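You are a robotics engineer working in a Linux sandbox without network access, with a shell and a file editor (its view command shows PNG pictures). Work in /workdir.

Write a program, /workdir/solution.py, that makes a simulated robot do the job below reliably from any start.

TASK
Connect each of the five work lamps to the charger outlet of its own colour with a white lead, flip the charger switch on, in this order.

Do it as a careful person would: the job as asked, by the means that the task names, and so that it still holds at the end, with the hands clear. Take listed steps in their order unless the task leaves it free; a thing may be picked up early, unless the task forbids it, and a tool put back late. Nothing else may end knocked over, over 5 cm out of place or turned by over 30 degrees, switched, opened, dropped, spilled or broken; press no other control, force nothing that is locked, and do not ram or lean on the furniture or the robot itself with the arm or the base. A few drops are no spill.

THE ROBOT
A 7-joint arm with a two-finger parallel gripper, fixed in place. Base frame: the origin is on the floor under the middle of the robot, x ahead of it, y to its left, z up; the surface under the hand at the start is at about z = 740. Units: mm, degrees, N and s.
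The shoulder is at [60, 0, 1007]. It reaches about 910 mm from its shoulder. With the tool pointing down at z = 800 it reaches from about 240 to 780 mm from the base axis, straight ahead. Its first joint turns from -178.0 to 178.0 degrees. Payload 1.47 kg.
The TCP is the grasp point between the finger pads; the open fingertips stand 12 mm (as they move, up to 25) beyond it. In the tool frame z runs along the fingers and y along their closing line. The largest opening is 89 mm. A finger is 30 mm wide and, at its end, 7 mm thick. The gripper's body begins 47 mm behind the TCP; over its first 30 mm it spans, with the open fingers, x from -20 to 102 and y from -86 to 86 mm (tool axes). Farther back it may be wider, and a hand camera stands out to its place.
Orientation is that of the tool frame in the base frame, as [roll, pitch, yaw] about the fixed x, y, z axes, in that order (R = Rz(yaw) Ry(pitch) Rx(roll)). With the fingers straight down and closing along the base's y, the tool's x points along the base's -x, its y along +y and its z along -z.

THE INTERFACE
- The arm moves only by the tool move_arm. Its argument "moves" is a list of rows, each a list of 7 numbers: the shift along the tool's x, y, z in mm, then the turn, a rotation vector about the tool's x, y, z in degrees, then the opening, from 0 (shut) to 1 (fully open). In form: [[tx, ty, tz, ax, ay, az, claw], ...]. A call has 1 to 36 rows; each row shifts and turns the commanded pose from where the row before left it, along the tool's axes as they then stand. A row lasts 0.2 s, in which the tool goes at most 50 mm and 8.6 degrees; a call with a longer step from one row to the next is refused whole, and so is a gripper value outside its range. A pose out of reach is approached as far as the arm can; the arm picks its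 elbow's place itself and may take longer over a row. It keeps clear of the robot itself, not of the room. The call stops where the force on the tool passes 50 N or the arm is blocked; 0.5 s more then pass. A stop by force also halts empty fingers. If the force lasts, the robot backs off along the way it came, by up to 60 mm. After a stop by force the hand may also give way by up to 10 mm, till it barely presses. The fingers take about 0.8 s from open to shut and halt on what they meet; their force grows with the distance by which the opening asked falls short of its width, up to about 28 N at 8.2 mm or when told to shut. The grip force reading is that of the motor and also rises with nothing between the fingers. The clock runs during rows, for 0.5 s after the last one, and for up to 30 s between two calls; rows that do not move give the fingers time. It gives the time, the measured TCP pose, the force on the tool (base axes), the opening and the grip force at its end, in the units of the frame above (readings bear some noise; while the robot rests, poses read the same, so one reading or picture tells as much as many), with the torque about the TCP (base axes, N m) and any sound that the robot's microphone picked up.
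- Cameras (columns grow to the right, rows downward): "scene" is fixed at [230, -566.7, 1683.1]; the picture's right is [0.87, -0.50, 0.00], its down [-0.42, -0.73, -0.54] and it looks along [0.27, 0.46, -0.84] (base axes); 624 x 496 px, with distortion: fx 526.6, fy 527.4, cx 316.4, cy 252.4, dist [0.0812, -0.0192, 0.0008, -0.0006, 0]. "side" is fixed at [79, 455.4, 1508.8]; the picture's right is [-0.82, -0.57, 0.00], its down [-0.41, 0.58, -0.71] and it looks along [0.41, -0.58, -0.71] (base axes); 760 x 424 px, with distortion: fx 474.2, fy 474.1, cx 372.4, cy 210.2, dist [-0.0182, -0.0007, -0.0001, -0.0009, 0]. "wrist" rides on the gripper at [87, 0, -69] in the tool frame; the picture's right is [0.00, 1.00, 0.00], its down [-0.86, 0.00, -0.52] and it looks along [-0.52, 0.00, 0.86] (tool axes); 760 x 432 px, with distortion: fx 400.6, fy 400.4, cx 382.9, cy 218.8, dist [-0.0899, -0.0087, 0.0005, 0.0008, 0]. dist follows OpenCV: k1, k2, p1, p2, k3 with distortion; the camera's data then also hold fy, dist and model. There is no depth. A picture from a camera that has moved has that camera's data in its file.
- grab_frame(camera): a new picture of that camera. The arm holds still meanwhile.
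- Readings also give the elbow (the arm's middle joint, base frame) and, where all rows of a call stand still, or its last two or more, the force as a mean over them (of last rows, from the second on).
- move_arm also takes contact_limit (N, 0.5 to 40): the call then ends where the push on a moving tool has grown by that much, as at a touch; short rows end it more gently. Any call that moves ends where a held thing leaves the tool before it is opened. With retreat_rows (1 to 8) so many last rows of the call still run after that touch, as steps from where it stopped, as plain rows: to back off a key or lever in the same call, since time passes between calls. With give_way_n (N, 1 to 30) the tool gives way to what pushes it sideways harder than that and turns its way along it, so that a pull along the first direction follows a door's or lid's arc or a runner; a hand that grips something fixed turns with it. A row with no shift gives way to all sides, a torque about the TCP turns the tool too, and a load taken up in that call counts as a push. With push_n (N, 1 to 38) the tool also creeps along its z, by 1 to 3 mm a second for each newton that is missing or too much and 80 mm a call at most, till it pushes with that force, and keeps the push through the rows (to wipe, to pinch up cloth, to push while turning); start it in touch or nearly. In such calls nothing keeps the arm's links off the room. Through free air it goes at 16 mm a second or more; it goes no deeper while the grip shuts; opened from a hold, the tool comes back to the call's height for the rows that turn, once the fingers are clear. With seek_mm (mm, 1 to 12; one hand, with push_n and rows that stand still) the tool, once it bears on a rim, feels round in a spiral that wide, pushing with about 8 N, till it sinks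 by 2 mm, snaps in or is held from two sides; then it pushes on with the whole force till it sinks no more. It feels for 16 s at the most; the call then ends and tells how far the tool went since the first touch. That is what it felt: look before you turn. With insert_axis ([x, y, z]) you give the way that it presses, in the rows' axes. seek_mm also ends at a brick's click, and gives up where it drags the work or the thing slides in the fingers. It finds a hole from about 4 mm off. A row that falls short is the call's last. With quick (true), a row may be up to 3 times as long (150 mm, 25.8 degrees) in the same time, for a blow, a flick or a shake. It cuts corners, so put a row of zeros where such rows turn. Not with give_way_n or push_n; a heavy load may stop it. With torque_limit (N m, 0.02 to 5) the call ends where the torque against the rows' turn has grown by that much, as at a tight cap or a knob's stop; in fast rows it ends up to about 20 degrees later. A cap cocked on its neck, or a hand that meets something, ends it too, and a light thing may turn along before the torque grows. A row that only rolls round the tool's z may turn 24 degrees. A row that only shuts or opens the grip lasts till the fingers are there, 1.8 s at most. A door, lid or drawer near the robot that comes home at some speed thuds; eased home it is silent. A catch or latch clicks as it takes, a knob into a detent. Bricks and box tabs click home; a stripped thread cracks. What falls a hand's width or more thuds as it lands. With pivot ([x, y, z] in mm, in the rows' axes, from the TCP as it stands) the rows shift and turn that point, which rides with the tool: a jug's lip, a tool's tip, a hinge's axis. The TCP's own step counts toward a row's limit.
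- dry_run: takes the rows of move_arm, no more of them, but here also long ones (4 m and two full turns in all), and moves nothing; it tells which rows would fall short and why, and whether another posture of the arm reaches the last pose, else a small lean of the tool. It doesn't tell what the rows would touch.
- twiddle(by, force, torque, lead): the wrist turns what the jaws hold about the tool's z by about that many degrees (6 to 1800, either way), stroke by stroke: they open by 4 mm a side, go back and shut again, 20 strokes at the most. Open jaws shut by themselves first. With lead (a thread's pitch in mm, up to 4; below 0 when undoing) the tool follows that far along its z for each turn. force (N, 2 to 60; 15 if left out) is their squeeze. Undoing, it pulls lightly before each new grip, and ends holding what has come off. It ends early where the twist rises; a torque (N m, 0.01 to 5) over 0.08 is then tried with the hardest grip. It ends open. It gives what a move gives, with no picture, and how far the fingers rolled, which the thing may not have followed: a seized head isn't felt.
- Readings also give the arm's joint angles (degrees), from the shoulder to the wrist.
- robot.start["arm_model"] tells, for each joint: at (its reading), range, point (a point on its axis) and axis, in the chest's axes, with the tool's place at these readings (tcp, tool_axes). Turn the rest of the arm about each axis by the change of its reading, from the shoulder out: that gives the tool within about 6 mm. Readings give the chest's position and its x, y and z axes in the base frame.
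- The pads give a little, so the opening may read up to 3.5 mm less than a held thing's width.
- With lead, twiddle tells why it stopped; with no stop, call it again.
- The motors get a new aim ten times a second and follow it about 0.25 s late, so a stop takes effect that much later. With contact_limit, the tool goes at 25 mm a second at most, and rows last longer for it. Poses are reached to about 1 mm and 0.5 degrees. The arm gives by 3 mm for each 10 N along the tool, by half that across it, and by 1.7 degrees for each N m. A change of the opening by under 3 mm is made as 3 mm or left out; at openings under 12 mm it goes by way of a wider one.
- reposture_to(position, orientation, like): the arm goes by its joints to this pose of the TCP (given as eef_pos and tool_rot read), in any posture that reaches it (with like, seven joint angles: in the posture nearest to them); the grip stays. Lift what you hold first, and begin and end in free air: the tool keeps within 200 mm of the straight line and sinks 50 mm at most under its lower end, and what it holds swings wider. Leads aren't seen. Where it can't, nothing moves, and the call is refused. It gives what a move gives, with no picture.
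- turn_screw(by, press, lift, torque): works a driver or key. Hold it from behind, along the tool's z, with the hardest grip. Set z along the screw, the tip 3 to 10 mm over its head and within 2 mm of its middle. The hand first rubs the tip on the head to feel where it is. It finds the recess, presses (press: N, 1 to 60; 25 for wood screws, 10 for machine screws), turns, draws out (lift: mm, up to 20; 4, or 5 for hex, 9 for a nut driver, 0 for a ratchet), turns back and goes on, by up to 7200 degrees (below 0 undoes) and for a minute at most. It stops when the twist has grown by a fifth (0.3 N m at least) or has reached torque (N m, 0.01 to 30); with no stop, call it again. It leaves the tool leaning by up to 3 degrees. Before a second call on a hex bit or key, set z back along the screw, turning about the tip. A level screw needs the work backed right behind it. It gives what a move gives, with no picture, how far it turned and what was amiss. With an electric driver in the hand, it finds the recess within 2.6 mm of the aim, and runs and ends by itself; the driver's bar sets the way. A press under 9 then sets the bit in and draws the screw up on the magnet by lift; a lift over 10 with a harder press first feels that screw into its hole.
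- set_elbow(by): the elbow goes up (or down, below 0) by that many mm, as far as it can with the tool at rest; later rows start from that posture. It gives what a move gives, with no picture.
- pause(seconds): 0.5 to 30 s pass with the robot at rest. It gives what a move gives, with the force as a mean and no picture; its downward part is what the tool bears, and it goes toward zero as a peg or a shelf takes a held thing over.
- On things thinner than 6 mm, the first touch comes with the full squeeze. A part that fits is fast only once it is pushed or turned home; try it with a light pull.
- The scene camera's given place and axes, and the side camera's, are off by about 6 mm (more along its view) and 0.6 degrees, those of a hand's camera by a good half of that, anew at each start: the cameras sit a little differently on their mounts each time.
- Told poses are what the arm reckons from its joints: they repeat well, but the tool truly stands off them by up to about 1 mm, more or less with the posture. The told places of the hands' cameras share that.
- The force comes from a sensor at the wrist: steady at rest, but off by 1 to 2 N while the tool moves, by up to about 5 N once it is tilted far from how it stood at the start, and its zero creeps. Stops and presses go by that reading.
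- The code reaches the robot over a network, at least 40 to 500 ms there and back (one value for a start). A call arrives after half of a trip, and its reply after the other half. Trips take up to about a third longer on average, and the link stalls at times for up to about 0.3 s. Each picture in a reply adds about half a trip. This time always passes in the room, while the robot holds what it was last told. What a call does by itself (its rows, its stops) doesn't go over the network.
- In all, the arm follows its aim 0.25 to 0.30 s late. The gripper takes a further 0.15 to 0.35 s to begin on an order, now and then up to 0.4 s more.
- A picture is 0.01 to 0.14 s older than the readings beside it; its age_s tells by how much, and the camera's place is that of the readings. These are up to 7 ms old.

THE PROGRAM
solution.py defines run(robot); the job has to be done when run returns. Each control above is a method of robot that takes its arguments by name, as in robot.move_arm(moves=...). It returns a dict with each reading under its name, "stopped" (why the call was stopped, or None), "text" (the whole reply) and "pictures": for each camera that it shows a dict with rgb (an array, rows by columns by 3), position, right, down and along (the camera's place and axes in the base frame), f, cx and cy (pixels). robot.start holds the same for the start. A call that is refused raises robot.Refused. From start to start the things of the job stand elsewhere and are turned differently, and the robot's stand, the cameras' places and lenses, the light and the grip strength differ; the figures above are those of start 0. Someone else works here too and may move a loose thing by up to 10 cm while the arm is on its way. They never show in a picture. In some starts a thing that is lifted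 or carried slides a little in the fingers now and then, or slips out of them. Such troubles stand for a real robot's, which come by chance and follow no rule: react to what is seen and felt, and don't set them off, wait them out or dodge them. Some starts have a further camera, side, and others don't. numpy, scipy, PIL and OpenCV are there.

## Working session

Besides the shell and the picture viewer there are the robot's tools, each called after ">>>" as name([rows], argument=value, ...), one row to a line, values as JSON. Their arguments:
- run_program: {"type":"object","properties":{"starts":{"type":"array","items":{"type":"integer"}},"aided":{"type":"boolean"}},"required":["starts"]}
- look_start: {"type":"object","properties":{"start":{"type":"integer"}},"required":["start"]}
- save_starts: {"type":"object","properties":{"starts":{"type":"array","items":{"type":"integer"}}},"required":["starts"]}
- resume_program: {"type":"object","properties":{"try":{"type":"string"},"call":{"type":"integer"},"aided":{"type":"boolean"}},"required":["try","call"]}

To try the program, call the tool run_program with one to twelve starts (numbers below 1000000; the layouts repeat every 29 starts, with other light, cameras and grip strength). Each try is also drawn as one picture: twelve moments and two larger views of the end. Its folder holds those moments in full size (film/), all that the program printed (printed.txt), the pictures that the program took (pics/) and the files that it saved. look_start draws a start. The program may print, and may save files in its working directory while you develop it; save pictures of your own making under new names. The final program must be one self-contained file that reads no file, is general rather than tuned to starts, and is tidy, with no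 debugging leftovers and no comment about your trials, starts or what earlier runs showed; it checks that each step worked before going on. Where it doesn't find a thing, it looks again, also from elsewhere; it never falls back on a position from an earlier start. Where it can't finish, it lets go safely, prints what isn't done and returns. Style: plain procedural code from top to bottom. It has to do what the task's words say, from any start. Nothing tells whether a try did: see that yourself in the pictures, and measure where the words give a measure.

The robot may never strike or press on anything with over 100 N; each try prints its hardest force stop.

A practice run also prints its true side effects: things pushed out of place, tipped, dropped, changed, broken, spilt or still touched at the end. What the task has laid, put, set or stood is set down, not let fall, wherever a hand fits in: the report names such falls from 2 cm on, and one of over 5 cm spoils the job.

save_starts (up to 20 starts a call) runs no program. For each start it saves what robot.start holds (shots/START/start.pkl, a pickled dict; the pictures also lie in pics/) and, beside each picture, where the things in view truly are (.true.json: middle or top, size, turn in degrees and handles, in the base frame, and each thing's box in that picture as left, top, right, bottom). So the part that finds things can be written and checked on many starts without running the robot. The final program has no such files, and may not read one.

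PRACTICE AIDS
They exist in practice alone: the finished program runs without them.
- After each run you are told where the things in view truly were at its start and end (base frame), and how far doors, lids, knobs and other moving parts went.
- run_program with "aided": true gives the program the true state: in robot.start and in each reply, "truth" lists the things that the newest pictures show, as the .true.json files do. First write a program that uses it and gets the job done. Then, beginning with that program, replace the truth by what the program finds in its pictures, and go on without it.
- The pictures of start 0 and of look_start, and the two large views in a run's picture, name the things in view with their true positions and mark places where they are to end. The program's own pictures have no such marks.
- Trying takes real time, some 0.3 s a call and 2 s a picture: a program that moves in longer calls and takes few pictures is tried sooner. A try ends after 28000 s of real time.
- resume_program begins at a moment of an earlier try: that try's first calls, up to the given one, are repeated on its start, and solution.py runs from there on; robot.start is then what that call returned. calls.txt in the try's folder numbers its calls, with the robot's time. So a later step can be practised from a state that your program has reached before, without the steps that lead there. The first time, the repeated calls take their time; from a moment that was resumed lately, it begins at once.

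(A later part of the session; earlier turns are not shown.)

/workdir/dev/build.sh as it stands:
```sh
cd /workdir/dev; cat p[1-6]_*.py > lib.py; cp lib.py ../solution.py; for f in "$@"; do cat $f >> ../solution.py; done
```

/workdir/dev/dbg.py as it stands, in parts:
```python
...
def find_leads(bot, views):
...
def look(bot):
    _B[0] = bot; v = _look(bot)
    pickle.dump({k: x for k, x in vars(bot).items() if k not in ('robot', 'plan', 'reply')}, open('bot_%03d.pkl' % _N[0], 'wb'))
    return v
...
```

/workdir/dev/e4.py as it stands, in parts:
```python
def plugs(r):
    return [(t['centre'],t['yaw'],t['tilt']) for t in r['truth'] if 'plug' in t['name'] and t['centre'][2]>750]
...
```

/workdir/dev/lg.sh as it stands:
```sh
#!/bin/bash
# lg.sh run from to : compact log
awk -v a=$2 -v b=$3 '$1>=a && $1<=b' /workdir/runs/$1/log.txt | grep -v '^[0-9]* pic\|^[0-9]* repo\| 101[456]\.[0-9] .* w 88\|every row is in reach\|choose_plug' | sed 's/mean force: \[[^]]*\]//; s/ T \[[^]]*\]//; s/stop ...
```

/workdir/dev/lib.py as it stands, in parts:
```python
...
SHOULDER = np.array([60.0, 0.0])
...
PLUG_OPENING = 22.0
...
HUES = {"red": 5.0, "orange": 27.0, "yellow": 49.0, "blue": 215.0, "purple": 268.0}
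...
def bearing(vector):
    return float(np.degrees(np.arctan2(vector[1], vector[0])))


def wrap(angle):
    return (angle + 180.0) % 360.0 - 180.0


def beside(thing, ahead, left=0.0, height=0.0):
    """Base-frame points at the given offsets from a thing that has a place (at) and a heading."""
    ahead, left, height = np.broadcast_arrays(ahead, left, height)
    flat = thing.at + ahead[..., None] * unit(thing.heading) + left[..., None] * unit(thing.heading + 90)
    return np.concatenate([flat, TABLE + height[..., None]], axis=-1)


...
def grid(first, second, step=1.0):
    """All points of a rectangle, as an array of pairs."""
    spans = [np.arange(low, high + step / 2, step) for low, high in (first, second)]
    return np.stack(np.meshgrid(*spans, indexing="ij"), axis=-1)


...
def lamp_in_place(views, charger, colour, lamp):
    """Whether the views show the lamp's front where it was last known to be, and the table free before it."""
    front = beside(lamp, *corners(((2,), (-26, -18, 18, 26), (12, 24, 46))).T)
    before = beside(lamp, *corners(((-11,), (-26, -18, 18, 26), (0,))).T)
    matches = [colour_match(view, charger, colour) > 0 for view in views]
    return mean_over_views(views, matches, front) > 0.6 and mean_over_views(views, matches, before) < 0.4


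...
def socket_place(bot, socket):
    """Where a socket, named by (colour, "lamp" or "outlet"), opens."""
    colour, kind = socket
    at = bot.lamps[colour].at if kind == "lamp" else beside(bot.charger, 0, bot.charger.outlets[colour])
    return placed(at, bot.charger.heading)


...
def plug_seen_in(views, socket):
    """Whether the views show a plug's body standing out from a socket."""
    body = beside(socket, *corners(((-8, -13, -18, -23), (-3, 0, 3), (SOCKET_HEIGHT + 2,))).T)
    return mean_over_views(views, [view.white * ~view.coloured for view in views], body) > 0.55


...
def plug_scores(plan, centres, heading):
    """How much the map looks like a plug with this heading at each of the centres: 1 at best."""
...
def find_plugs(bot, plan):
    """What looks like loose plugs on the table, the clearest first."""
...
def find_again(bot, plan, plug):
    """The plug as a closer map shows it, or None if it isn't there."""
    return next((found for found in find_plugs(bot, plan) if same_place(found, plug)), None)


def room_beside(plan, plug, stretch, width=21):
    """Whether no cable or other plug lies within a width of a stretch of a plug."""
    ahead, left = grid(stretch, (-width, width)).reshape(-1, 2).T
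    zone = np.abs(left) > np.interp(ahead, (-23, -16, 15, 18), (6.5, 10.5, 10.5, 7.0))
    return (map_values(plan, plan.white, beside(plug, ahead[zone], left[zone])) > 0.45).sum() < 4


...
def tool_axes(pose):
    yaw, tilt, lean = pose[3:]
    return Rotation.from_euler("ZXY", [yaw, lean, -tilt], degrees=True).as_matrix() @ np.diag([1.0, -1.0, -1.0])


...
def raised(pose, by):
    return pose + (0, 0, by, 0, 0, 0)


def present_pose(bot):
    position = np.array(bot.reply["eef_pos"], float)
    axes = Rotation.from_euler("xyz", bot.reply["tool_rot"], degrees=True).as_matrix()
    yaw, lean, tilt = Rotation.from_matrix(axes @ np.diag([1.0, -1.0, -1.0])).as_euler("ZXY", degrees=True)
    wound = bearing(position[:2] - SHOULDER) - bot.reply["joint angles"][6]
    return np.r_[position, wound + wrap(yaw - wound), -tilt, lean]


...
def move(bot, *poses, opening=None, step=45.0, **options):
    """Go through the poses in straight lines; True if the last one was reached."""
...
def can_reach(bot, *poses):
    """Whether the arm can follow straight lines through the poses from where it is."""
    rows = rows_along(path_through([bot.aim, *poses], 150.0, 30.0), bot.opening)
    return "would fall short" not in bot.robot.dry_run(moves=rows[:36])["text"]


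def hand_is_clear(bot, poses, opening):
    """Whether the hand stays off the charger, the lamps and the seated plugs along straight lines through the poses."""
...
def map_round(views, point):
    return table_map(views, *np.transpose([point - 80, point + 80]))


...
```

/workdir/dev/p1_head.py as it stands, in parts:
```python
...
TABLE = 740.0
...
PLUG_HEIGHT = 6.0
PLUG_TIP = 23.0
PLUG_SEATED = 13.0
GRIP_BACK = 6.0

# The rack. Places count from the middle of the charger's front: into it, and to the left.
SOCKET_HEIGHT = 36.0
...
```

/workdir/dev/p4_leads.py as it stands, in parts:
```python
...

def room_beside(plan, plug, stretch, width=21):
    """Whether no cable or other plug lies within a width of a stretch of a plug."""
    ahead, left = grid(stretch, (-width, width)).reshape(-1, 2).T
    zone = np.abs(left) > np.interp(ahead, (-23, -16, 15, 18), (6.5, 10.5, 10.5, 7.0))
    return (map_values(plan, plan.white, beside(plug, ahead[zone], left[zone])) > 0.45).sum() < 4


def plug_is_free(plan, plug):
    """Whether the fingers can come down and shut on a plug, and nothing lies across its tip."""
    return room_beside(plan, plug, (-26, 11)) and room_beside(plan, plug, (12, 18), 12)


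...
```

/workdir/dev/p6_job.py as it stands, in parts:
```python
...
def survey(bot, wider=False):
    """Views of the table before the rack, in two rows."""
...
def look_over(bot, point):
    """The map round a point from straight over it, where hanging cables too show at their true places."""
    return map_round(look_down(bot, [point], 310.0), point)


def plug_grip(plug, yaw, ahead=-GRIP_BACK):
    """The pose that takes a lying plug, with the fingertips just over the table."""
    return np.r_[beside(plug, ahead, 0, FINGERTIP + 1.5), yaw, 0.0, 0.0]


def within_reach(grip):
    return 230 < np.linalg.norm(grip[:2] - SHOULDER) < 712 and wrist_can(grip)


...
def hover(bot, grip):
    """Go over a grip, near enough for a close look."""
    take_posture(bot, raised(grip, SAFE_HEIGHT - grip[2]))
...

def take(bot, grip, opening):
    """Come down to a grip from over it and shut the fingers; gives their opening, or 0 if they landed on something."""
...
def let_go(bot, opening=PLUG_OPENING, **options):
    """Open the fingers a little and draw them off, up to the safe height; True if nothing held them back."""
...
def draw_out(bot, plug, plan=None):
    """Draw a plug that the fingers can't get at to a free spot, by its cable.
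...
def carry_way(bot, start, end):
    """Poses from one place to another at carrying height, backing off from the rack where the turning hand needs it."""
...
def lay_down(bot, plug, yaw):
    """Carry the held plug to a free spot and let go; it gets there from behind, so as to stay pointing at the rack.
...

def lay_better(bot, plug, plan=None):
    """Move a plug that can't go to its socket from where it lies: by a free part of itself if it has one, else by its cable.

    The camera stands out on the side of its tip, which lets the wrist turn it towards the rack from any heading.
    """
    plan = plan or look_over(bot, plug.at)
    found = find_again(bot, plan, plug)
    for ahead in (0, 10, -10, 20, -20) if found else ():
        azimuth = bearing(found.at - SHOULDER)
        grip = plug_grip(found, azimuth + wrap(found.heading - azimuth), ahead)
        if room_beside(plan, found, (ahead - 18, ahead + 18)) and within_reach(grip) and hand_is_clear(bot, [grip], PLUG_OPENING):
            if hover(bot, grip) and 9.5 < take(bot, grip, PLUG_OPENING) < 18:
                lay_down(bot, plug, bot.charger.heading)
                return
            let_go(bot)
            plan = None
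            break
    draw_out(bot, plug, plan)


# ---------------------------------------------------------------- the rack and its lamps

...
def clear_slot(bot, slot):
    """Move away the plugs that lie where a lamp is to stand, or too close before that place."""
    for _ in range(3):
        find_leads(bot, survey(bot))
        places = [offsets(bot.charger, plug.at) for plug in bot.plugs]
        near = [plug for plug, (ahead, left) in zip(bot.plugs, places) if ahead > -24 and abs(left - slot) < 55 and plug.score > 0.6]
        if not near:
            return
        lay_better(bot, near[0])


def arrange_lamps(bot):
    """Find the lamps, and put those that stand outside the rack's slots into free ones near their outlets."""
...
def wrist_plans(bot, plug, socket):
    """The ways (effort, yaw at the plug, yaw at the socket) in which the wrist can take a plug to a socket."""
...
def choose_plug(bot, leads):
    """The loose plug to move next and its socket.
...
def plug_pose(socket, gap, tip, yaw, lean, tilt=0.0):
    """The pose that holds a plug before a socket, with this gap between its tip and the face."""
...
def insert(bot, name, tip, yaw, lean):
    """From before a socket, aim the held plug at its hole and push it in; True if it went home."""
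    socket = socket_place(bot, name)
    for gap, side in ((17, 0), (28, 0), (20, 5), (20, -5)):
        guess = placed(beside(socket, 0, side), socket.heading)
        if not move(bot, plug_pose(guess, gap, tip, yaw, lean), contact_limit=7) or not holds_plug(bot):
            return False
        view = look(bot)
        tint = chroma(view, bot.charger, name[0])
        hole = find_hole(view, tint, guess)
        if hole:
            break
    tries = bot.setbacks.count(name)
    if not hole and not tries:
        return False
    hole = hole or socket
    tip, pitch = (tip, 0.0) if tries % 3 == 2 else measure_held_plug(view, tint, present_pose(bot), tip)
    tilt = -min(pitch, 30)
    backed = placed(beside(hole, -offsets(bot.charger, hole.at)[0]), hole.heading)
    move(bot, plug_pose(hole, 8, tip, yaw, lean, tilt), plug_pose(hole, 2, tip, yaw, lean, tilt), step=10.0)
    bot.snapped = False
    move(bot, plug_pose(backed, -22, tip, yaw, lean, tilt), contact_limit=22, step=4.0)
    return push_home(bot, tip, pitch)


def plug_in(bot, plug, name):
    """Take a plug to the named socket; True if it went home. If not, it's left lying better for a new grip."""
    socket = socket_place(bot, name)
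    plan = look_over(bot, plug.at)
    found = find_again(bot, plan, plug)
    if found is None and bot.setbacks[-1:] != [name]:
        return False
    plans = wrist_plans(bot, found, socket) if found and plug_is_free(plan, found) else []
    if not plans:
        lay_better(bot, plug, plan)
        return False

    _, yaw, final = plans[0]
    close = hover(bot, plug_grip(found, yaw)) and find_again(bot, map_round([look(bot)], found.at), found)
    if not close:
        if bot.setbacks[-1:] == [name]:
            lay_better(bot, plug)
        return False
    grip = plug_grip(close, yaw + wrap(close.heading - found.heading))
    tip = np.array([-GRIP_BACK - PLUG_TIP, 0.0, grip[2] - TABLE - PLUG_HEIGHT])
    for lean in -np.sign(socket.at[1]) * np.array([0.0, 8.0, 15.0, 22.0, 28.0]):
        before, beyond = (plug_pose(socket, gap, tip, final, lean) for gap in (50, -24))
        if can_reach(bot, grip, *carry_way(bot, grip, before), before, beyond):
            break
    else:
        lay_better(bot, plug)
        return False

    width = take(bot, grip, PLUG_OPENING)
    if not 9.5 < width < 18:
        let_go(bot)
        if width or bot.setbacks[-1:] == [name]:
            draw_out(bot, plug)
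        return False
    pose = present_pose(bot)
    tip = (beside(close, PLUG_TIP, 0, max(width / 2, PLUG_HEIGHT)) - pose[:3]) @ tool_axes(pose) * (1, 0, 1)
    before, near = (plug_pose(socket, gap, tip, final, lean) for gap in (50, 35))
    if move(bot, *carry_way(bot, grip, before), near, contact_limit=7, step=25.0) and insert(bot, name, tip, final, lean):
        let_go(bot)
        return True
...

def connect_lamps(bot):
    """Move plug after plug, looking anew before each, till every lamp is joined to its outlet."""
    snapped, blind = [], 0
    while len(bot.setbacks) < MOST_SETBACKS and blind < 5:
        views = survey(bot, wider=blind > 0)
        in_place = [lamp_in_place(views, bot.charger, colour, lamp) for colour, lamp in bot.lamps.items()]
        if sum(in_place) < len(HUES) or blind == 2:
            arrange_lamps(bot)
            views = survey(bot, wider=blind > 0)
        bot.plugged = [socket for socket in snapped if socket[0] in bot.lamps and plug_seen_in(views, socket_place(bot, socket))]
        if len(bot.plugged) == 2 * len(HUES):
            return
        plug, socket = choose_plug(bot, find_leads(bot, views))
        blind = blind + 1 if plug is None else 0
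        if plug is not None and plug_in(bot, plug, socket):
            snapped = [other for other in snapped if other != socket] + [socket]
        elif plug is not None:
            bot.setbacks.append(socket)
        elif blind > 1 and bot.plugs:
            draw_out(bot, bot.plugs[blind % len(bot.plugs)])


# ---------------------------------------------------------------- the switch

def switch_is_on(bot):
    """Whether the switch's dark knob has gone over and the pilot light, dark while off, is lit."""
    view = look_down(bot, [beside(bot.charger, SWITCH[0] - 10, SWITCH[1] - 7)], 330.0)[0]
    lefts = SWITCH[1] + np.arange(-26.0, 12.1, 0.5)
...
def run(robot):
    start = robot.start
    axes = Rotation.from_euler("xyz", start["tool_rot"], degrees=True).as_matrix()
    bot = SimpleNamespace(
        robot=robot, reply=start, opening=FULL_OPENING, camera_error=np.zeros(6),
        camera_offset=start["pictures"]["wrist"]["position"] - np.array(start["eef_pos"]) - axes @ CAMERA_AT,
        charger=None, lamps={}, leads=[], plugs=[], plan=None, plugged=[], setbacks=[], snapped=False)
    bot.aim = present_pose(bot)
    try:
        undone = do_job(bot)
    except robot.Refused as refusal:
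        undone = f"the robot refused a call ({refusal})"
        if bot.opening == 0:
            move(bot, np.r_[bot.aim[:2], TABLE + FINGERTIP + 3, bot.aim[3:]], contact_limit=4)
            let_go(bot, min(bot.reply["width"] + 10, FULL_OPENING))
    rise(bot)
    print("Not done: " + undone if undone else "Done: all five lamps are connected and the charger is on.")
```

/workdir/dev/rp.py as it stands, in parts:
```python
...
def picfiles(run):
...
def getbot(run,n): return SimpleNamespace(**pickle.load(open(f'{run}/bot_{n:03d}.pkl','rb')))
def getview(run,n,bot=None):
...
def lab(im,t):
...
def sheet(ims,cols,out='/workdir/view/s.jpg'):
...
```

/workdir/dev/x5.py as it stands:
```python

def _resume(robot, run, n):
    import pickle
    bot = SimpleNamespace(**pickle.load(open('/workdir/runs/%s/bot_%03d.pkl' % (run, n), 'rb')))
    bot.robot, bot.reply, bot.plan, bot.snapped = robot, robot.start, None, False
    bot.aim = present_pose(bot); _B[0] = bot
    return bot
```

>>> resume_program(try="016_start96", call=38)

```text
start 96: the program ran to its end; ended at 77 s after 3 calls; force stops 0; side effects: none; picture: runs/019_start96/film.png
truly, at the start (base frame, mm): charging lead middle [404.0, 123.0, 742.0]; charging plug middle [368.0, 0.0, 746.0], turned -112.0 degrees; charging plug middle [412.0, -5.0, 746.0], turned -84.0 degrees; charging lead middle [552.0, 191.0, 742.0]; charging plug middle [527.0, 65.0, 746.0], turned -107.0 degrees; charging plug middle [571.0, 63.0, 746.0], turned -79.0 degrees; charging lead middle [504.0, -155.0, 742.0]; charging plug middle [446.0, -37.0, 746.0], turned 103.0 degrees; charging plug middle [489.0, -33.0, 746.0], turned -143.0 degrees; charging lead middle [401.0, -346.0, 742.0]; charging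 plug middle [437.0, -222.0, 746.0], turned -108.0 degrees; charging plug middle [477.0, -242.0, 746.0], turned -126.0 degrees; charging lead middle [587.0, -503.0, 742.0]; charging plug middle [570.0, -375.0, 746.0], turned -84.0 degrees; charging plug middle [614.0, -377.0, 746.0], turned -103.0 degrees; charger switch middle [739.0, -176.0, 818.0], slid to 0.0 (shut 0.0, open 14.0)
truly, at the end (base frame, mm): charging lead middle [404.0, 123.0, 742.0]; charging plug middle [368.0, 0.0, 746.0], turned -112.0 degrees; charging plug middle [412.0, -5.0, 746.0], turned -84.0 degrees; charging lead middle [544.0, 231.0, 748.0]; charging plug middle [527.0, 68.0, 746.0], turned 78.0 degrees; charging plug middle [662.0, 231.0, 776.0], turned -170.0 degrees; charging lead middle [504.0, -155.0, 742.0]; charging plug middle [446.0, -37.0, 746.0], turned 103.0 degrees; charging plug middle [489.0, -33.0, 746.0], turned -143.0 degrees; charging lead middle [401.0, -346.0, 742.0]; charging plug middle [437.0, -222.0, 746.0], turned -108.0 degrees; charging plug middle [477.0, -242.0, 746.0], turned -126.0 degrees; charging lead middle [587.0, -503.0, 742.0]; charging plug middle [614.0, -377.0, 746.0], turned -103.0 degrees; charger switch middle [739.0, -176.0, 818.0], slid to 0.0 (shut 0.0, open 14.0); yellow work lamp middle [721.0, 230.0, 819.0], turned -90.0 degrees
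truly, parts that move: charger switch slides from 0 (shut) to 14 (open) mm: 0 at the start, 0 to 0 on the way, 0 at the end
0    sunk_in [[-29.    0.   20.4]] -> True
0    sunk_in [[-29.    0.   20.4]] -> True
1 move 14 {'contact_limit': 32} t74 [658.4 231.4 796.1 180.2   0.9   0.3] F [-3.2, -1.3, 1.8] T [-0.09, 0.1, -0.05] w 12.1 j3 20 j7 -150 e 1171 heard: snap | stopped in row 10: limit
1    push_home [[-29.    0.   20.4] 0.0] -> True
2 move 2  t75 [659.1 231.7 796.2 180.2  -0.1   0. ] F [-0.4, 0.3, -0.2] T [-0.05, -0.06, 0.01] w 21.9 j3 20 j7 -149 e 1174 mean force: [-1.2, -0.31, 0.53]
3 move 6  t77 [656.1 231.3 955.3 180.3  -0.2   0. ] F [-0.1, 0.2, -0.3] T [-0.03, -0.01, 0.0] w 21.9 j3 23 j7 -152 e 1211 

 real 24s r-157/72 o-201/-378 y-69/231 b-25/152 p-113/-298
```

```bash
cd /workdir/dev && python - <<'E'
def sub(f,a,b,n=1):
    s=open(f).read(); assert s.count(a)==n,(f,a,s.count(a)); open(f,'w').write(s.replace(a,b))
s=open('p6_job.py').read()
i=s.index('def lay_better'); j=s.index('# ---------------------------------------------------------------- the rack and its lamps')
s=s[:i]+'''def lay_better(bot, plug, tries, plan=None):
    """Move a plug that can't go to its socket from where it lies: by a free part of itself if it has one, else by its cable.

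    At every other try, a plug with no free part is taken by its upper half, over the cables that lie flat beside it.
    The camera stands out on the side of its tip, which lets the wrist turn it towards the rack from any heading.
    """
    plan = plan or look_over(bot, plug.at)
    found = find_again(bot, plan, plug)
    grips = []
    if found:
        azimuth = bearing(found.at - SHOULDER)
        yaw = azimuth + wrap(found.heading - azimuth)
        grips = [plug_grip(found, yaw, ahead) for ahead in (0, 10, -10, 20, -20) if room_beside(plan, found, (ahead - 18, ahead + 18))]
        grips += [raised(plug_grip(found, yaw, 0), 4.5)] * (tries % 2)
    grip = next((grip for grip in grips if within_reach(grip) and hand_is_clear(bot, [grip], PLUG_OPENING)), None)
    if grip is None:
        draw_out(bot, plug, plan)
    elif hover(bot, grip) and 9.5 < take(bot, grip, PLUG_OPENING) < 18:
        lay_down(bot, plug, bot.charger.heading)
    else:
        let_go(bot)
        draw_out(bot, plug)


'''+s[j:]
open('p6_job.py','w').write(s)
sub('p6_job.py','''    for _ in range(3):
        find_leads(bot, survey(bot))''','''    for tries in range(4):
        find_leads(bot, survey(bot))''')
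sub('p6_job.py','lay_better(bot, near[0])','lay_better(bot, near[0], tries)')
sub('p6_job.py','''    socket = socket_place(bot, name)
    plan = look_over(bot, plug.at)
    found = find_again(bot, plan, plug)
    if found is None and bot.setbacks[-1:] != [name]:''','''    socket, tries = socket_place(bot, name), bot.setbacks.count(name)
    plan = look_over(bot, plug.at)
    found = find_again(bot, plan, plug)
    if found is None and not tries:''')
sub('p6_job.py','lay_better(bot, plug, plan)\n        return False','lay_better(bot, plug, tries, plan)\n        return False')
sub('p6_job.py','''        if bot.setbacks[-1:] == [name]:
            lay_better(bot, plug)''','''        if tries:
            lay_better(bot, plug, tries)''')
sub('p6_job.py','''    else:
        lay_better(bot, plug)
''','''    else:
        lay_better(bot, plug, tries)
''')
sub('p6_job.py','if width or bot.setbacks[-1:] == [name]:','if width or tries:')
s=open('p6_job.py').read()
i=s.index('def connect_lamps'); j=s.index('# ---------------------------------------------------------------- the switch')
s=s[:i]+'''def connect_lamps(bot):
    """Move plug after plug, looking anew before each, till every lamp is joined to its outlet.

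    Where no lead can be made out, look wider, and then move apart what looks like plugs.
    """
    blind = 0
    while len(bot.setbacks) < MOST_SETBACKS and blind < 9:
        views = survey(bot, wider=blind % 2 == 1)
        in_place = [lamp_in_place(views, bot.charger, colour, lamp) for colour, lamp in bot.lamps.items()]
        if sum(in_place) < len(HUES) or blind == 2:
            arrange_lamps(bot)
            views = survey(bot)
        bot.plugged = [socket for socket in bot.pushed if socket[0] in bot.lamps and plug_seen_in(views, socket_place(bot, socket))]
        if len(bot.plugged) == 2 * len(HUES):
            return
        plug, socket = choose_plug(bot, find_leads(bot, views))
        blind = blind + 1 if plug is None else 0
        likely = [plug for plug in bot.plugs if plug.score > 0.48]
        if plug is not None and plug_in(bot, plug, socket):
            bot.pushed.add(socket)
        elif plug is not None:
            bot.setbacks.append(socket)
        elif blind > 1 and likely:
            lay_better(bot, likely[blind // 2 % len(likely)], blind)


'''+s[j:]
s=s.replace('plugged=[], setbacks=[], snapped=False)','pushed=set(), plugged=[], setbacks=[], snapped=False)')
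open('p6_job.py','w').write(s)
sub('x5.py',"    bot.aim = present_pose(bot);","    bot.pushed = getattr(bot, 'pushed', set(bot.plugged))\n    bot.aim = present_pose(bot);")
E
cat > x6.py <<'E'

MOST_SETBACKS = 6
_pi = plug_in
class _Done(Exception): pass
def plug_in(bot, plug, name):
    r = _pi(bot, plug, name)
    if r: raise _Done
    return r
def _run(robot):
    bot = _resume(robot, '016_start99', 220)
    bot.opening = 22.0
    try: connect_lamps(bot)
    except _Done: find_leads(bot, survey(bot))
E
bash build.sh dbg.py x5.py x6.py
```

```text
(no output)
```

>>> resume_program(try="016_start99", call=207)

```text
start 99: the program ran to its end; ended at 702 s after 128 calls; force stops 0; side effects: none; picture: runs/020_start99/film.png
truly, at the start (base frame, mm): charging lead middle [466.0, 214.0, 742.0]; charging plug middle [427.0, 91.0, 746.0], turned -113.0 degrees; charging plug middle [470.0, 85.0, 746.0], turned -85.0 degrees; charging lead middle [629.0, 249.0, 742.0]; charging plug middle [603.0, 130.0, 746.0], turned 40.0 degrees; charging plug middle [645.0, 118.0, 746.0], turned 85.0 degrees; charging lead middle [588.0, -229.0, 742.0]; charging plug middle [536.0, -111.0, 746.0], turned -68.0 degrees; charging plug middle [579.0, -100.0, 746.0], turned -86.0 degrees; charging lead middle [497.0, -413.0, 743.0]; charging plug middle [430.0, -303.0, 746.0], turned -149.0 degrees; charging plug middle [470.0, -286.0, 746.0], turned -177.0 degrees; charging lead middle [534.0, -487.0, 743.0]; charging plug middle [562.0, -362.0, 746.0], turned -110.0 degrees; charging plug middle [603.0, -378.0, 746.0], turned 112.0 degrees; charger switch middle [739.0, -176.0, 818.0], slid to 0.0 (shut 0.0, open 14.0)
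truly, at the end (base frame, mm): charging lead middle [466.0, 214.0, 742.0]; charging plug middle [427.0, 91.0, 746.0], turned -113.0 degrees; charging plug middle [470.0, 85.0, 746.0], turned -85.0 degrees; charging lead middle [629.0, 249.0, 742.0]; charging plug middle [603.0, 130.0, 746.0], turned 40.0 degrees; charging plug middle [645.0, 118.0, 746.0], turned 85.0 degrees; charging lead middle [552.0, -50.0, 755.0]; charging plug middle [663.0, 70.0, 776.0], turned -14.0 degrees; charging plug middle [662.0, -159.0, 776.0], turned 26.0 degrees; charging lead middle [545.0, -196.0, 760.0]; charging plug middle [662.0, -115.0, 776.0], turned 1.0 degrees; charging plug middle [661.0, -297.0, 776.0], turned 23.0 degrees; charging lead middle [566.0, -286.0, 761.0]; charging plug middle [550.0, -248.0, 746.0], turned -26.0 degrees; charging plug middle [634.0, -383.0, 776.0], turned -87.0 degrees; charger switch middle [739.0, -176.0, 818.0], slid to 0.0 (shut 0.0, open 14.0)
truly, parts that move: charger switch slides from 0 (shut) to 14 (open) mm: 0 at the start, 0 to 0 on the way, 0 at the end
24:lay_do 24:oO! 48:lay_do 48:oO! 86:draw_o 86:oO! 128:lay_do 128:oO! real 1524s r-157/72 o-201/-379 y-69/231 b-25/151 p-113/-297
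```

```bash
cd /workdir; ls runs/020_start99 | grep -v bot_ | head -30; bash dev/lg.sh 020_start99 0 130 190 | grep -v 'move [0-9]* t[0-9]* .*F \[-\?0\.[0-9], -\?0\.[0-9], -\?0\.[0-9]\]' | sed 's/ j3.* e [0-9]*//' | head -70
```

```text
calls.txt
film
film.png
log.txt
map_013.png
map_037.png
map_061.png
map_117.png
pics
printed.txt
solution.py
13 find_leads -> [L([<472.7 -348.1 h136.5 s0.65>] ('orange', 'lamp') c70 t174) L([<645.7 119.9 h-105.0 s0.96> <603.7 132.9 h-105.0 s0.94>] None c3 t182) L([<470.7 87.4 h-99.0 s0.95> <427.2 9
15 find_again [. <472.7 -348.1 h136.5 s0.65>] -> <472.7 -348.6 h136.5 s0.60>
15 plug_is_free False
15 find_again [. <472.7 -348.1 h136.5 s0.65>] -> <472.7 -348.6 h136.5 s0.60>
19 move 3 {'contact_limit': 4} t455 [ 487.2 -362.1 766.6 136.3 -0.1 -0.1] F [0.2, 0.1, 0.7] w 21.8 
20 take -> 12.1
21 move 26 {'contact_limit': 7} t467 [ 534.5 -252.3 812.6 0.1 -0.1 -0.1] F [0.1, 0.3, -0.3] w 12.1 
22 move 3 {'contact_limit': 4} t470 [ 534.5 -253.3 766. 0.1 -0.1 -0.1] F [0.1, -0.1, 0.0] w 12.1 
24 move 7 {'contact_limit': 6} t480 [ 537.1 -253.3 955.2 0.1 -0.1 -0.1] F [0.6, 0.2, -0.1] w 21.8 
24 lay_down [<472.7 -348.1 h136.5 s0.65> 0.0] -> None
24 lay_better [<472.7 -348.1 h136.5 s0.65> 1 .] -> None
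24 plug_in [<472.7 -348.1 h136.5 s0.65> [orange outlet]] -> False
37 find_leads -> [L([<515.6 -235.4 h-178.5 s0.80>] ('orange', 'lamp') c70 t200) L([<645.6 119.6 h-105.0 s0.96> <603.6 132.1 h-105.0 s0.95>] None c3 t180) L([<470.6 87.1 h-99.0 s0.94> <427.1 
39 find_again [. <515.6 -235.4 h-178.5 s0.80>] -> <515.6 -235.9 h-177.0 s0.68>
39 plug_is_free False
39 find_again [. <515.6 -235.4 h-178.5 s0.80>] -> <515.6 -235.9 h-177.0 s0.68>
43 move 3 {'contact_limit': 4} t514 [ 505.2 -236.3 766.2 -177. -0.1 0.2] F [0.1, 0.3, -0.1] w 21.8 
44 take -> 12.1
45 move 31 {'contact_limit': 7} t526 [ 574.8 -213. 812.7 -0.1 0.1 -0.1] F [0.3, 0.1, 0.2] w 12.1 
46 move 3 {'contact_limit': 4} t529 [ 574.4 -213.1 766.4 -0.1 0.1 -0.1] F [0.2, -0.1, 0.0] w 12.1 
48 move 7 {'contact_limit': 6} t539 [ 577.7 -212.8 954.7 -0.2 0.1 -0.1] F [-0.2, 0.3, -0.2] w 21.8 
48 lay_down [<515.6 -235.4 h-178.5 s0.80> 0.0] -> None
48 lay_better [<515.6 -235.4 h-178.5 s0.80> 2 .] -> None
48 plug_in [<515.6 -235.4 h-178.5 s0.80> [orange outlet]] -> False
61 find_leads -> [L([<564.5 -229.5 h-1.5 s0.77>] ('orange', 'lamp') c70 t230) L([<645.5 119.5 h-105.0 s0.96> <603.5 131.5 h-105.0 s0.95>] None c3 t180) L([<471.0 87.0 h-97.5 s0.95> <427.5 93
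63 find_again [. <564.5 -229.5 h-1.5 s0.77>] -> <563.0 -230.0 h-6.0 s0.76>
63 plug_is_free False
63 find_again [. <564.5 -229.5 h-1.5 s0.77>] -> <563.0 -230.0 h-6.0 s0.76>
67 move 3 {'contact_limit': 4} t570 [ 562.5 -230. 776.3 -6. 0.1 -0. ] F [-0.5, 0.2, 1.2] w 21.8 stopped in row 3: limit
69 move 2 {'contact_limit': 4} t573 [ 563.2 -230.3 776.3 -6. 0.1 -0. ] F [-0.1, 0.4, 1.0] w 21.8 stopped in row 2: limit
69 take -> 0.0
76 find_hold -> [<554.2 -311.4 h116.5> 143.0]
80 move 3 {'contact_limit': 4} t593 [ 554. -311.2 765.4 -63.6 -0. 0. ] F [0.1, 0.3, 0.2] w 14.8 
81 take -> 2.3
82 move 15 {'contact_limit': 4} t600 [ 513.3 -371. 809.2 -87.3 -0.1 0.1] F [0.1, 0.0, -0.3] w 2.3 stopped in row 9: limit
84 move 2 {'contact_limit': 4} t604 [ 532.2 -342. 769.1 -75.8 0.1 0. ] F [-0.1, 0.0, 0.4] w 2.3 
86 move 7 {'contact_limit': 6} t614 [ 533.7 -344.3 955.8 -75.8 0.1 0. ] F [-0.1, 0.1, -0.1] w 22.2 
86 draw_out [<564.5 -229.5 h-1.5 s0.77>] -> None
86 lay_better [<564.5 -229.5 h-1.5 s0.77> 3 .] -> None
86 plug_in [<564.5 -229.5 h-1.5 s0.77> [orange outlet]] -> False
99 lamp_in_place [[. . . . . .] <674.8 -113.0 h0.0 s0.96> orange <675.8 -376.2 h-0.6 s0.78>] -> False
105 find_lamp [[. . .] <674.8 -113.0 h0.0 s0.96> red] -> <676.3 71.9 h0.1 s0.65>
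105 find_lamp [[. . .] <674.8 -113.0 h0.0 s0.96> orange] -> <648.9 -379.0 h1.7 s0.94>
105 find_lamp [[. . .] <674.8 -113.0 h0.0 s0.96> yellow] -> <675.1 230.8 h-0.3 s0.50>
105 find_lamp [[. . .] <674.8 -113.0 h0.0 s0.96> blue] -> <675.2 151.2 h0.4 s0.77>
105 find_lamp [[. . .] <674.8 -113.0 h0.0 s0.96> purple] -> <676.5 -297.5 h-0.2 s0.71>
117 find_leads -> [L([<529.2 -300.3 h-84.0 s0.62>] ('orange', 'lamp') c70 t170) L([<427.7 93.2 h-97.5 s0.95> <471.2 87.2 h-97.5 s0.95>] None c4 t-180) L([<645.7 120.2 h-105.0 s0.96> <603.7 1
119 find_again [. <529.2 -300.3 h-84.0 s0.62>] -> <529.2 -300.8 h-81.0 s0.50>
119 plug_is_free False
119 find_again [. <529.2 -300.3 h-84.0 s0.62>] -> <529.2 -300.8 h-81.0 s0.50>
123 move 3 {'contact_limit': 4} t677 [ 530.6 -310.9 766.5 -81. 0.1 0.1] F [0.0, 0.1, 0.2] w 21.8 
124 take -> 12.1
125 move 19 {'contact_limit': 7} t689 [ 575.2 -192.4 812.5 -0.2 -0.1 -0.1] F [-0.1, -0.2, 0.0] w 12.1 
126 move 3 {'contact_limit': 4} t692 [ 575.5 -194.2 771.5 -0.2 -0.1 -0.1] F [-0.3, -0.6, 2.3] w 12.1 stopped in row 3: limit
128 move 7 {'contact_limit': 6} t702 [ 578.4 -193.2 955. -0.2 -0.1 -0.1] F [-0.2, 0.0, -0.1] w 21.8 
128 lay_down [<529.2 -300.3 h-84.0 s0.62> 0.0] -> None
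128 lay_better [<529.2 -300.3 h-84.0 s0.62> 4 .] -> None
128 plug_in [<529.2 -300.3 h-84.0 s0.62> [orange outlet]] -> False
```

```bash
cd /workdir && cat > dev/t.py <<'E'
from rp import *
run='/workdir/runs/020_start99'
pf=picfiles(run)
ims=[]
for k in (15,39,63,119):
    im=cv2.imread(pf[k])[30:330,200:560]
    ims.append(lab(cv2.resize(im,None,fx=1.4,fy=1.4,interpolation=cv2.INTER_CUBIC),k))
sheet(ims,2)
E
cd dev && python t.py
```

```text
(no output)
```

View /workdir/view/s.jpg

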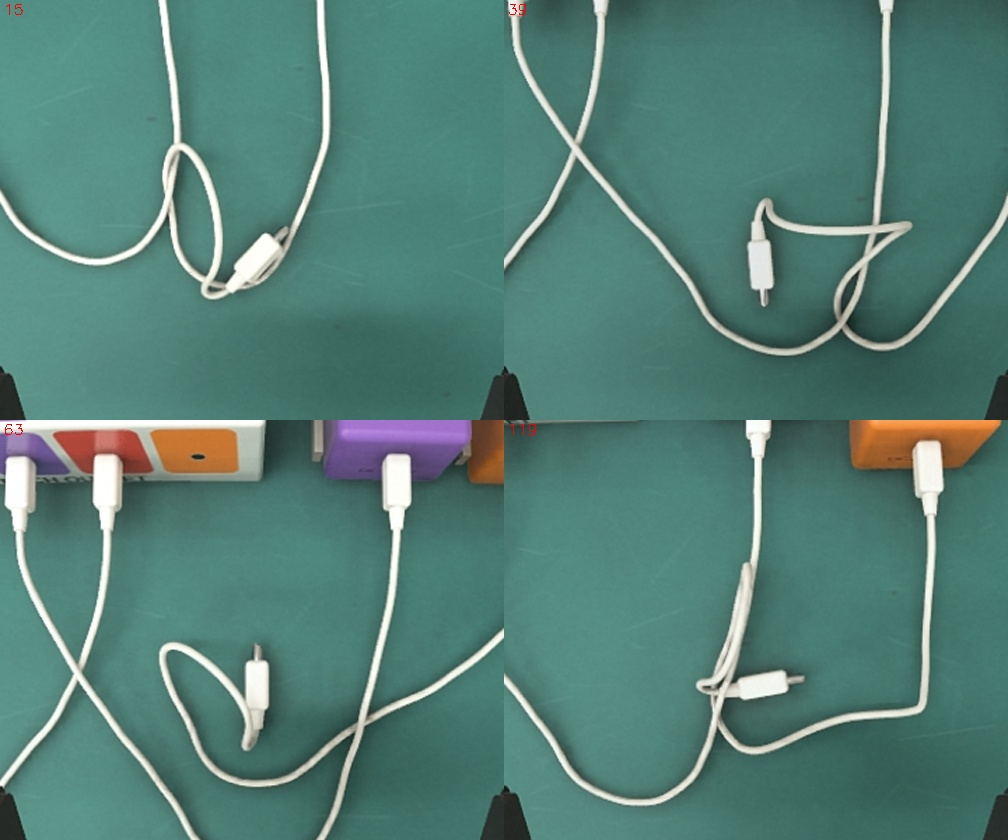

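```bash
cd /workdir && for r in 013 014 016; do echo $r; grep -h "contact_limit': 7" runs/${r}_*/log.txt | grep -o ' w [0-9.]*' | awk '{printf "%.1f\n", int($2*2+0.5)/2}' | sort -n | uniq -c | tr '\n' ';' | sed 's/  */ /g'; echo; done; echo; grep "contact_limit': [67]" runs/013_*/log.txt | grep stopped | sed 's/runs.//; s/.log.txt//; s/ T \[[^]]*\]//; s/ j3.*//; s/  */ /g' | cut -c1-150 | head -20
```

```text
013

014
 215 12.0;
016
 1 0.0; 237 12.0; 1 12.5; 2 15.5;

013_start1:136 move 2 {'contact_limit': 6} t238 [ 593.7 -415.4 770. -93.8 -0.1 0.2] F [-1.0, 0.2, 1.1] w 22.4
013_start1:191 move 2 {'contact_limit': 6} t333 [ 607.4 -379.3 816.4 -125.7 -1.1 3.1] F [-2.5, -0.7, 3.4] w 21.1
013_start1:207 move 2 {'contact_limit': 6} t360 [ 601.1 -376. 795. -126. -0.1 1.3] F [-0.6, 0.9, -0.5] w 30.7
013_start1:345 move 2 {'contact_limit': 6} t604 [ 529.2 -338.8 776.6 -133.4 -0. 0.6] F [0.5, -0.4, 2.5] w 22.4
013_start1:362 move 2 {'contact_limit': 6} t632 [ 529.8 -337.4 775.7 -135.1 -0.1 0.3] F [0.4, 0.0, 2.5] w 22.7
013_start1:378 move 2 {'contact_limit': 6} t660 [ 528.8 -338.8 774.9 -134.9 -0.1 0.3] F [0.3, -0.3, 2.5] w 23.7
013_start11:111 move 2 {'contact_limit': 6} t220 [ 645.3 -204.2 773.9 151.6 -0. -0.1] F [-0.4, 0.0, 0.6] w 23.2
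013_start11:128 move 2 {'contact_limit': 6} t252 [ 645.2 -203.1 773.6 151.7 -0. -0.1] F [-1.4, 0.3, 1.0] w 22.8
013_start11:144 move 2 {'contact_limit': 6} t282 [ 644.6 -203.4 773.1 -208.5 0.1 -0.2] F [-2.1, 0.4, 1.4] w 22.4
013_start11:381 move 2 {'contact_limit': 6} t734 [439.7 2.3 770.4 40.9 -0.2 0. ] F [-0.5, -0.2, 0.6] w 23.2
013_start11:426 move 2 {'contact_limit': 6} t810 [439.1 4.1 770.2 40. -0.2 -0.1] F [-0.5, 0.4, 0.6] w 23.2
013_start11:471 move 2 {'contact_limit': 6} t887 [437.4 5.4 770.5 45.7 -0.2 -0.1] F [-0.4, -0.1, 0.3] w 23.2
013_start11:516 move 2 {'contact_limit': 6} t965 [440.2 4.6 769.8 48.9 -0.2 0. ] F [-0.5, -0.1, 0.4] w 23.2
013_start11:561 move 2 {'contact_limit': 6} t1043 [440.9 6.9 767.9 47.1 -0.1 0.1] F [-1.3, -0.1, 3.4] w 23.2
013_start11:606 move 2 {'contact_limit': 6} t1120 [383.4 51.2 770.5 4.4 -0. 0. ] F [-0.8, 0.2, 0.3] w 23.2
013_start11:672 move 2 {'contact_limit': 6} t1224 [ 426.3 -263.1 776.9 -70.5 -0. -0.2] F [-0.8, 0.5, 1.1] w 23.2
013_start11:689 move 2 {'contact_limit': 6} t1250 [ 409.4 -255.7 777. -86.7 0.2 0. ] F [-0.6, 0.0, 0.1] w 22.8
013_start11:706 move 2 {'contact_limit': 6} t1277 [ 426.9 -264.1 777.1 -70.4 0.1 -0.3] F [-0.6, 0.3, 0.8] w 22.8
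013_start11:723 move 2 {'contact_limit': 6} t1306 [ 409.1 -257.6 777.2 -85.5 -0.1 0.1] F [-0.3, -0.1, 0.2] w 22.8
013_start11:740 move 2 {'contact_limit': 6} t1334 [ 426.9 -263.2 776.9 -70.5 -0.2 -0.2] F [-0.5, 0.5, 0.4] w 22.8
```

```bash
cd /workdir && cat > dev/t.py <<'E'
from rp import *
def rev(plan,p):
    near=p.at+grid((-6,6),(-6,6),1.0).reshape(-1,2)
    return max(plug_scores(plan,near,p.heading+180+d).max() for d in (-6,0,6))
for run,ks in (('020_start99',(15,39,63,119)),('016_start99',(137,166,198,222))):
    run='/workdir/runs/'+run
    for k in ks:
        bot=getbot(run,k); v=getview(run,k,bot)
        plan=map_round([v],v.position[:2])
        print(k,[(p.at.round(),p.heading,round(p.score,2),round(rev(plan,p),2)) for p in find_plugs(bot,plan)[:2]])
E
cd dev && python t.py
```

```text
15 [(array([ 472., -349.]), 136.5, np.float64(0.6), np.float64(0.54))]
39 [(array([ 515., -236.]), -177.0, np.float64(0.67), np.float64(0.38))]
63 [(array([ 563., -230.]), -6.0, np.float64(0.76), np.float64(0.5))]
119 [(array([ 529., -300.]), -81.0, np.float64(0.5), np.float64(0.32)), (array([ 536., -280.]), 165.0, np.float64(0.45), np.float64(0.31))]
137 [(array([ 430., -301.]), 108.0, np.float64(0.91), np.float64(0.5))]
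166 [(array([ 604., -377.]), 67.5, np.float64(0.93), np.float64(0.5)), (array([ 540., -339.]), 147.0, np.float64(0.63), np.float64(0.65))]
198 [(array([ 544., -340.]), -34.5, np.float64(0.86), np.float64(0.47))]
222 [(array([427.,  93.]), -97.5, np.float64(0.93), np.float64(0.44)), (array([471.,  87.]), -97.5, np.float64(0.91), np.float64(0.47))]
```

```bash
cd /workdir && cat runs/013_*/log.txt | grep -o ' w [0-9.]*' | awk '$2>4 && $2<20 {printf "%.1f\n", int($2*2+0.5)/2}' | sort -n | uniq -c | tr '\n' ';' | sed 's/  */ /g'; echo; grep -h -B3 -A8 'take -> 15\.' runs/016_*/log.txt | sed 's/mean force: \[[^]]*\]//; s/ T \[[^]]*\]//; s/ j3.* e [0-9]*//; s/  */ /g' | cut -c1-140 | head -30
```

```text
 2 5.0; 1 5.5; 2 11.5; 260 12.0; 18 12.5; 3 13.0; 1 15.0; 2 16.0; 13 17.0;
```

```bash
cd /workdir/dev && python - <<'E'
def sub(f,a,b,n=1):
    s=open(f).read(); assert s.count(a)==n,(f,a,s.count(a)); open(f,'w').write(s.replace(a,b))
s=open('p6_job.py').read()
i=s.index('def plug_in('); j=s.index('def connect_lamps')
s=s[:i]+'''def plug_in(bot, plug, name):
    """Take a plug to the named socket; True if it went home. If not, it's left lying better for a new grip.

    A plug with a cable close by is moved first; at every other try it is taken where it lies, by its upper half.
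    """
    socket, tries = socket_place(bot, name), bot.setbacks.count(name)
    plan = look_over(bot, plug.at)
    found = find_again(bot, plan, plug)
    if found is None and not tries:
        return False
    free = found and plug_is_free(plan, found)
    plans = wrist_plans(bot, found, socket) if free or (found and tries % 2 and heading_is_sure(plan, found)) else []
    if not plans:
        lay_better(bot, plug, tries, plan)
        return False

    _, yaw, final = plans[0]
    if not hover(bot, plug_grip(found, yaw)):
        lay_better(bot, plug, tries)
        return False
    close = find_again(bot, map_round([look(bot)], found.at), found) or (tries and found)
    if not close:
        return False
    grip = raised(plug_grip(close, yaw + wrap(close.heading - found.heading)), 0 if free else OVER_CABLES)
    tip = np.array([-GRIP_BACK - PLUG_TIP, 0.0, grip[2] - TABLE - PLUG_HEIGHT])
    for lean in -np.sign(socket.at[1]) * np.array([0.0, 8.0, 15.0, 22.0, 28.0]):
        before, beyond = (plug_pose(socket, gap, tip, final, lean) for gap in (50, -24))
        if can_reach(bot, grip, *carry_way(bot, grip, before), before, beyond):
            break
    else:
        lay_better(bot, plug, tries)
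        return False

    width = take(bot, grip, PLUG_OPENING)
    if not 9.5 < width < (18 if free else 13.5):
        let_go(bot)
        if width or tries:
            draw_out(bot, plug)
        return False
    pose = present_pose(bot)
    tip = (beside(close, PLUG_TIP, 0, max(width / 2, PLUG_HEIGHT)) - pose[:3]) @ tool_axes(pose) * (1, 0, 1)
    before, near = (plug_pose(socket, gap, tip, final, lean) for gap in (50, 35))
    if move(bot, *carry_way(bot, grip, before), near, contact_limit=7, step=25.0) and insert(bot, name, tip, final, lean):
        let_go(bot)
        return True
    lay_down(bot, plug, final)
    return False


'''+s[j:]
s=s.replace('plug_grip(found, yaw, 0), 4.5)','plug_grip(found, yaw, 0), OVER_CABLES)')
open('p6_job.py','w').write(s)
sub('p1_head.py','GRIP_BACK = 6.0\n','GRIP_BACK = 6.0\nOVER_CABLES = 3.5\n')
sub('p4_leads.py','def room_beside(','''def heading_is_sure(plan, plug):
    """Whether a plug fits the map much better than it would the other way round."""
    near = plug.at + grid((-6, 6), (-6, 6)).reshape(-1, 2)
    return plug.score > plug_scores(plan, near, plug.heading + 180).max() + 0.15


def room_beside(''')
E
cat > x6.py <<'E'

_pi = plug_in
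class _Done(Exception): pass
def plug_in(bot, plug, name):
    r = _pi(bot, plug, name)
    if r: raise _Done
    return r
def _run(robot):
    global MOST_SETBACKS
    bot = _resume(robot, '020_start99', 37)
    bot.opening = 22.0
    bot.setbacks = [('orange', 'outlet')]; MOST_SETBACKS = 5
    try: connect_lamps(bot)
    except _Done: pass
E
bash build.sh dbg.py x5.py x6.py; head -3 ../runs/020_start99/calls.txt; grep -n ' 48[0-9]\.[0-9] s' ../runs/020_start99/calls.txt | head -4
```

```text
1 2.8 s reposture_to
2 2.9 s grab_frame
3 5.1 s move_arm
232:232 481.4 s reposture_to
233:233 483.5 s move_arm
234:234 483.7 s grab_frame
235:235 486.1 s move_arm
```

>>> resume_program(try="020_start99", call=231)

```text
start 99: the program ran to its end; ended at 543 s after 36 calls; force stops 0; side effects: none; picture: runs/021_start99/film.png
truly, at the start (base frame, mm): charging lead middle [466.0, 214.0, 742.0]; charging plug middle [427.0, 91.0, 746.0], turned -113.0 degrees; charging plug middle [470.0, 85.0, 746.0], turned -85.0 degrees; charging lead middle [629.0, 249.0, 742.0]; charging plug middle [603.0, 130.0, 746.0], turned 40.0 degrees; charging plug middle [645.0, 118.0, 746.0], turned 85.0 degrees; charging lead middle [588.0, -229.0, 742.0]; charging plug middle [536.0, -111.0, 746.0], turned -68.0 degrees; charging plug middle [579.0, -100.0, 746.0], turned -86.0 degrees; charging lead middle [497.0, -413.0, 743.0]; charging plug middle [430.0, -303.0, 746.0], turned -149.0 degrees; charging plug middle [470.0, -286.0, 746.0], turned -177.0 degrees; charging lead middle [534.0, -487.0, 743.0]; charging plug middle [562.0, -362.0, 746.0], turned -110.0 degrees; charging plug middle [603.0, -378.0, 746.0], turned 112.0 degrees; charger switch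 middle [739.0, -176.0, 818.0], slid to 0.0 (shut 0.0, open 14.0)
truly, at the end (base frame, mm): charging lead middle [466.0, 214.0, 742.0]; charging plug middle [427.0, 91.0, 746.0], turned -113.0 degrees; charging plug middle [470.0, 85.0, 746.0], turned -85.0 degrees; charging lead middle [629.0, 249.0, 742.0]; charging plug middle [603.0, 130.0, 746.0], turned 40.0 degrees; charging plug middle [645.0, 118.0, 746.0], turned 85.0 degrees; charging lead middle [552.0, -50.0, 755.0]; charging plug middle [663.0, 70.0, 776.0], turned -14.0 degrees; charging plug middle [662.0, -159.0, 776.0], turned 25.0 degrees; charging lead middle [546.0, -223.0, 756.0]; charging plug middle [662.0, -115.0, 776.0], turned 8.0 degrees; charging plug middle [663.0, -300.0, 776.0], turned 32.0 degrees; charging lead middle [597.0, -276.0, 753.0]; charging plug middle [625.0, -218.0, 746.0], turned -171.0 degrees; charging plug middle [662.0, -380.0, 776.0], turned -33.0 degrees; charger switch middle [739.0, -176.0, 818.0], slid to 0.0 (shut 0.0, open 14.0)
truly, parts that move: charger switch slides from 0 (shut) to 14 (open) mm: 0 at the start, 0 to 0 on the way, 0 at the end
solution.py:384: RuntimeWarning: invalid value encountered in arcsin
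  pitch = 54.5 - np.degrees(np.arcsin(length / 38.6))
36:oO real 662s r-157/72 o-201/-376 y-69/231 b-25/152 p-113/-298
```

```bash
cd /workdir; bash dev/lg.sh 021_start99 14 40 190 | sed 's/ j3.* e [0-9]*//'; cat > dev/t.py <<'E'
from rp import *
run='/workdir/runs/021_start99'
pf=picfiles(run)
ks=sorted(pf)[-2:]
sheet([lab(cv2.imread(pf[k]),k) for k in ks],2)
E
cd dev && python t.py
```

```text
15 find_again [. <515.9 -235.3 h-178.5 s0.81>] -> <514.9 -236.3 h-177.0 s0.67>
15 plug_is_free False
17 move 4 t507 [ 520.7 -236.1 831.4 2.9 -0. 0.2] F [0.1, 0.2, 0.0] w 30.0 
18 find_again [. <514.9 -236.3 h-177.0 s0.67>] -> None
20 move 2 t509 [ 520.7 -236.1 815. 2.9 -0. 0.2] F [0.0, -0.2, 0.2] w 21.8 
21 move 3 {'contact_limit': 4} t512 [ 521.1 -236.2 770. 2.9 -0. 0.2] F [0.0, 0.1, 0.4] w 21.8 
22 move 2 t513 [ 521.1 -236.2 770.1 2.9 -0. 0.2] F [0.0, 0.1, 0.1] w 12.1 | stopped in row 2: the held thing left the tool
22 take -> 12.1
23 move 29 {'contact_limit': 7} t522 [ 610. -200.8 799. -179.9 -0. -0.1] F [-0.2, 0.2, 0.0] w 12.1 
24 move 2 {'contact_limit': 7} t524 [ 628.3 -200.8 799.5 -179.9 -0. -0.1] F [0.0, -0.1, -0.1] w 12.1 
25 find_hole [. <674.9 -201.0 h0.0>] -> <671.7 -202.9 h0.0 s0.90>
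25 measure_held_plug -> [[-28.2 0. 25. ] 0.0]
26 move 3 t525 [ 641.3 -202.7 800.8 -179.9 -0. -0.1] F [0.0, 0.0, -0.3] w 12.5 
27 move 8 {'contact_limit': 22} t528 [ 659.2 -202.9 800.1 -180. 0.3 -0.2] F [-2.6, 0.6, 0.8] w 12.5 stopped in row 8: limit
27 sunk_in [[-28.2 0. 25. ]] -> True
27 sunk_in [[-28.2 0. 25. ]] -> True
28 move 14 {'contact_limit': 32} t530 [ 659.3 -203.2 799.7 -180. 0.4 -0.3] F [-4.6, 2.0, 2.1] w 12.9 stopped in row 7: limit
29 move 2 t532 [ 659.3 -203.3 799.8 -180. 0.5 -0.3] F [0.1, 0.4, 0.0] w 21.4 
30 move 2 t533 [ 657.9 -202.7 799.9 -180. -0. -0.1] F [-0.4, 0.1, 0.0] w 21.4 
31 move 2 t535 [ 657.7 -202.5 800.2 -180. -0. 0. ] F [0.0, 0.0, 0.0] w 0.0 
32 move 2 t536 [ 657.7 -202.5 800.2 -180. -0. 0. ] F [0.0, -0.1, 0.3] w 21.8 
33 move 2 t538 [ 656.3 -203.1 800.4 -180. -0. 0. ] F [0.2, 0.2, 0.1] w 21.8 
34 move 2 t539 [ 655.6 -202.4 800. -180. -0. 0. ] F [0.1, 0.0, 0.0] w 0.0 
34 push_home [[-28.2 0. 25. ] 0.0] -> True
34 insert [[orange outlet] [-29.2 -0. 24.1] -180.0 0.0] -> True
35 move 2 t541 [ 655.7 -202.3 800. -179.9 -0. 0. ] F [0.1, 0.1, 0.2] w 21.8 
36 move 6 t542 [ 653. -202.2 955.5 -180. -0. 0. ] F [0.0, 0.0, 0.1] w 21.8 
36 plug_in [<515.9 -235.3 h-178.5 s0.81> [orange outlet]] -> True
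```

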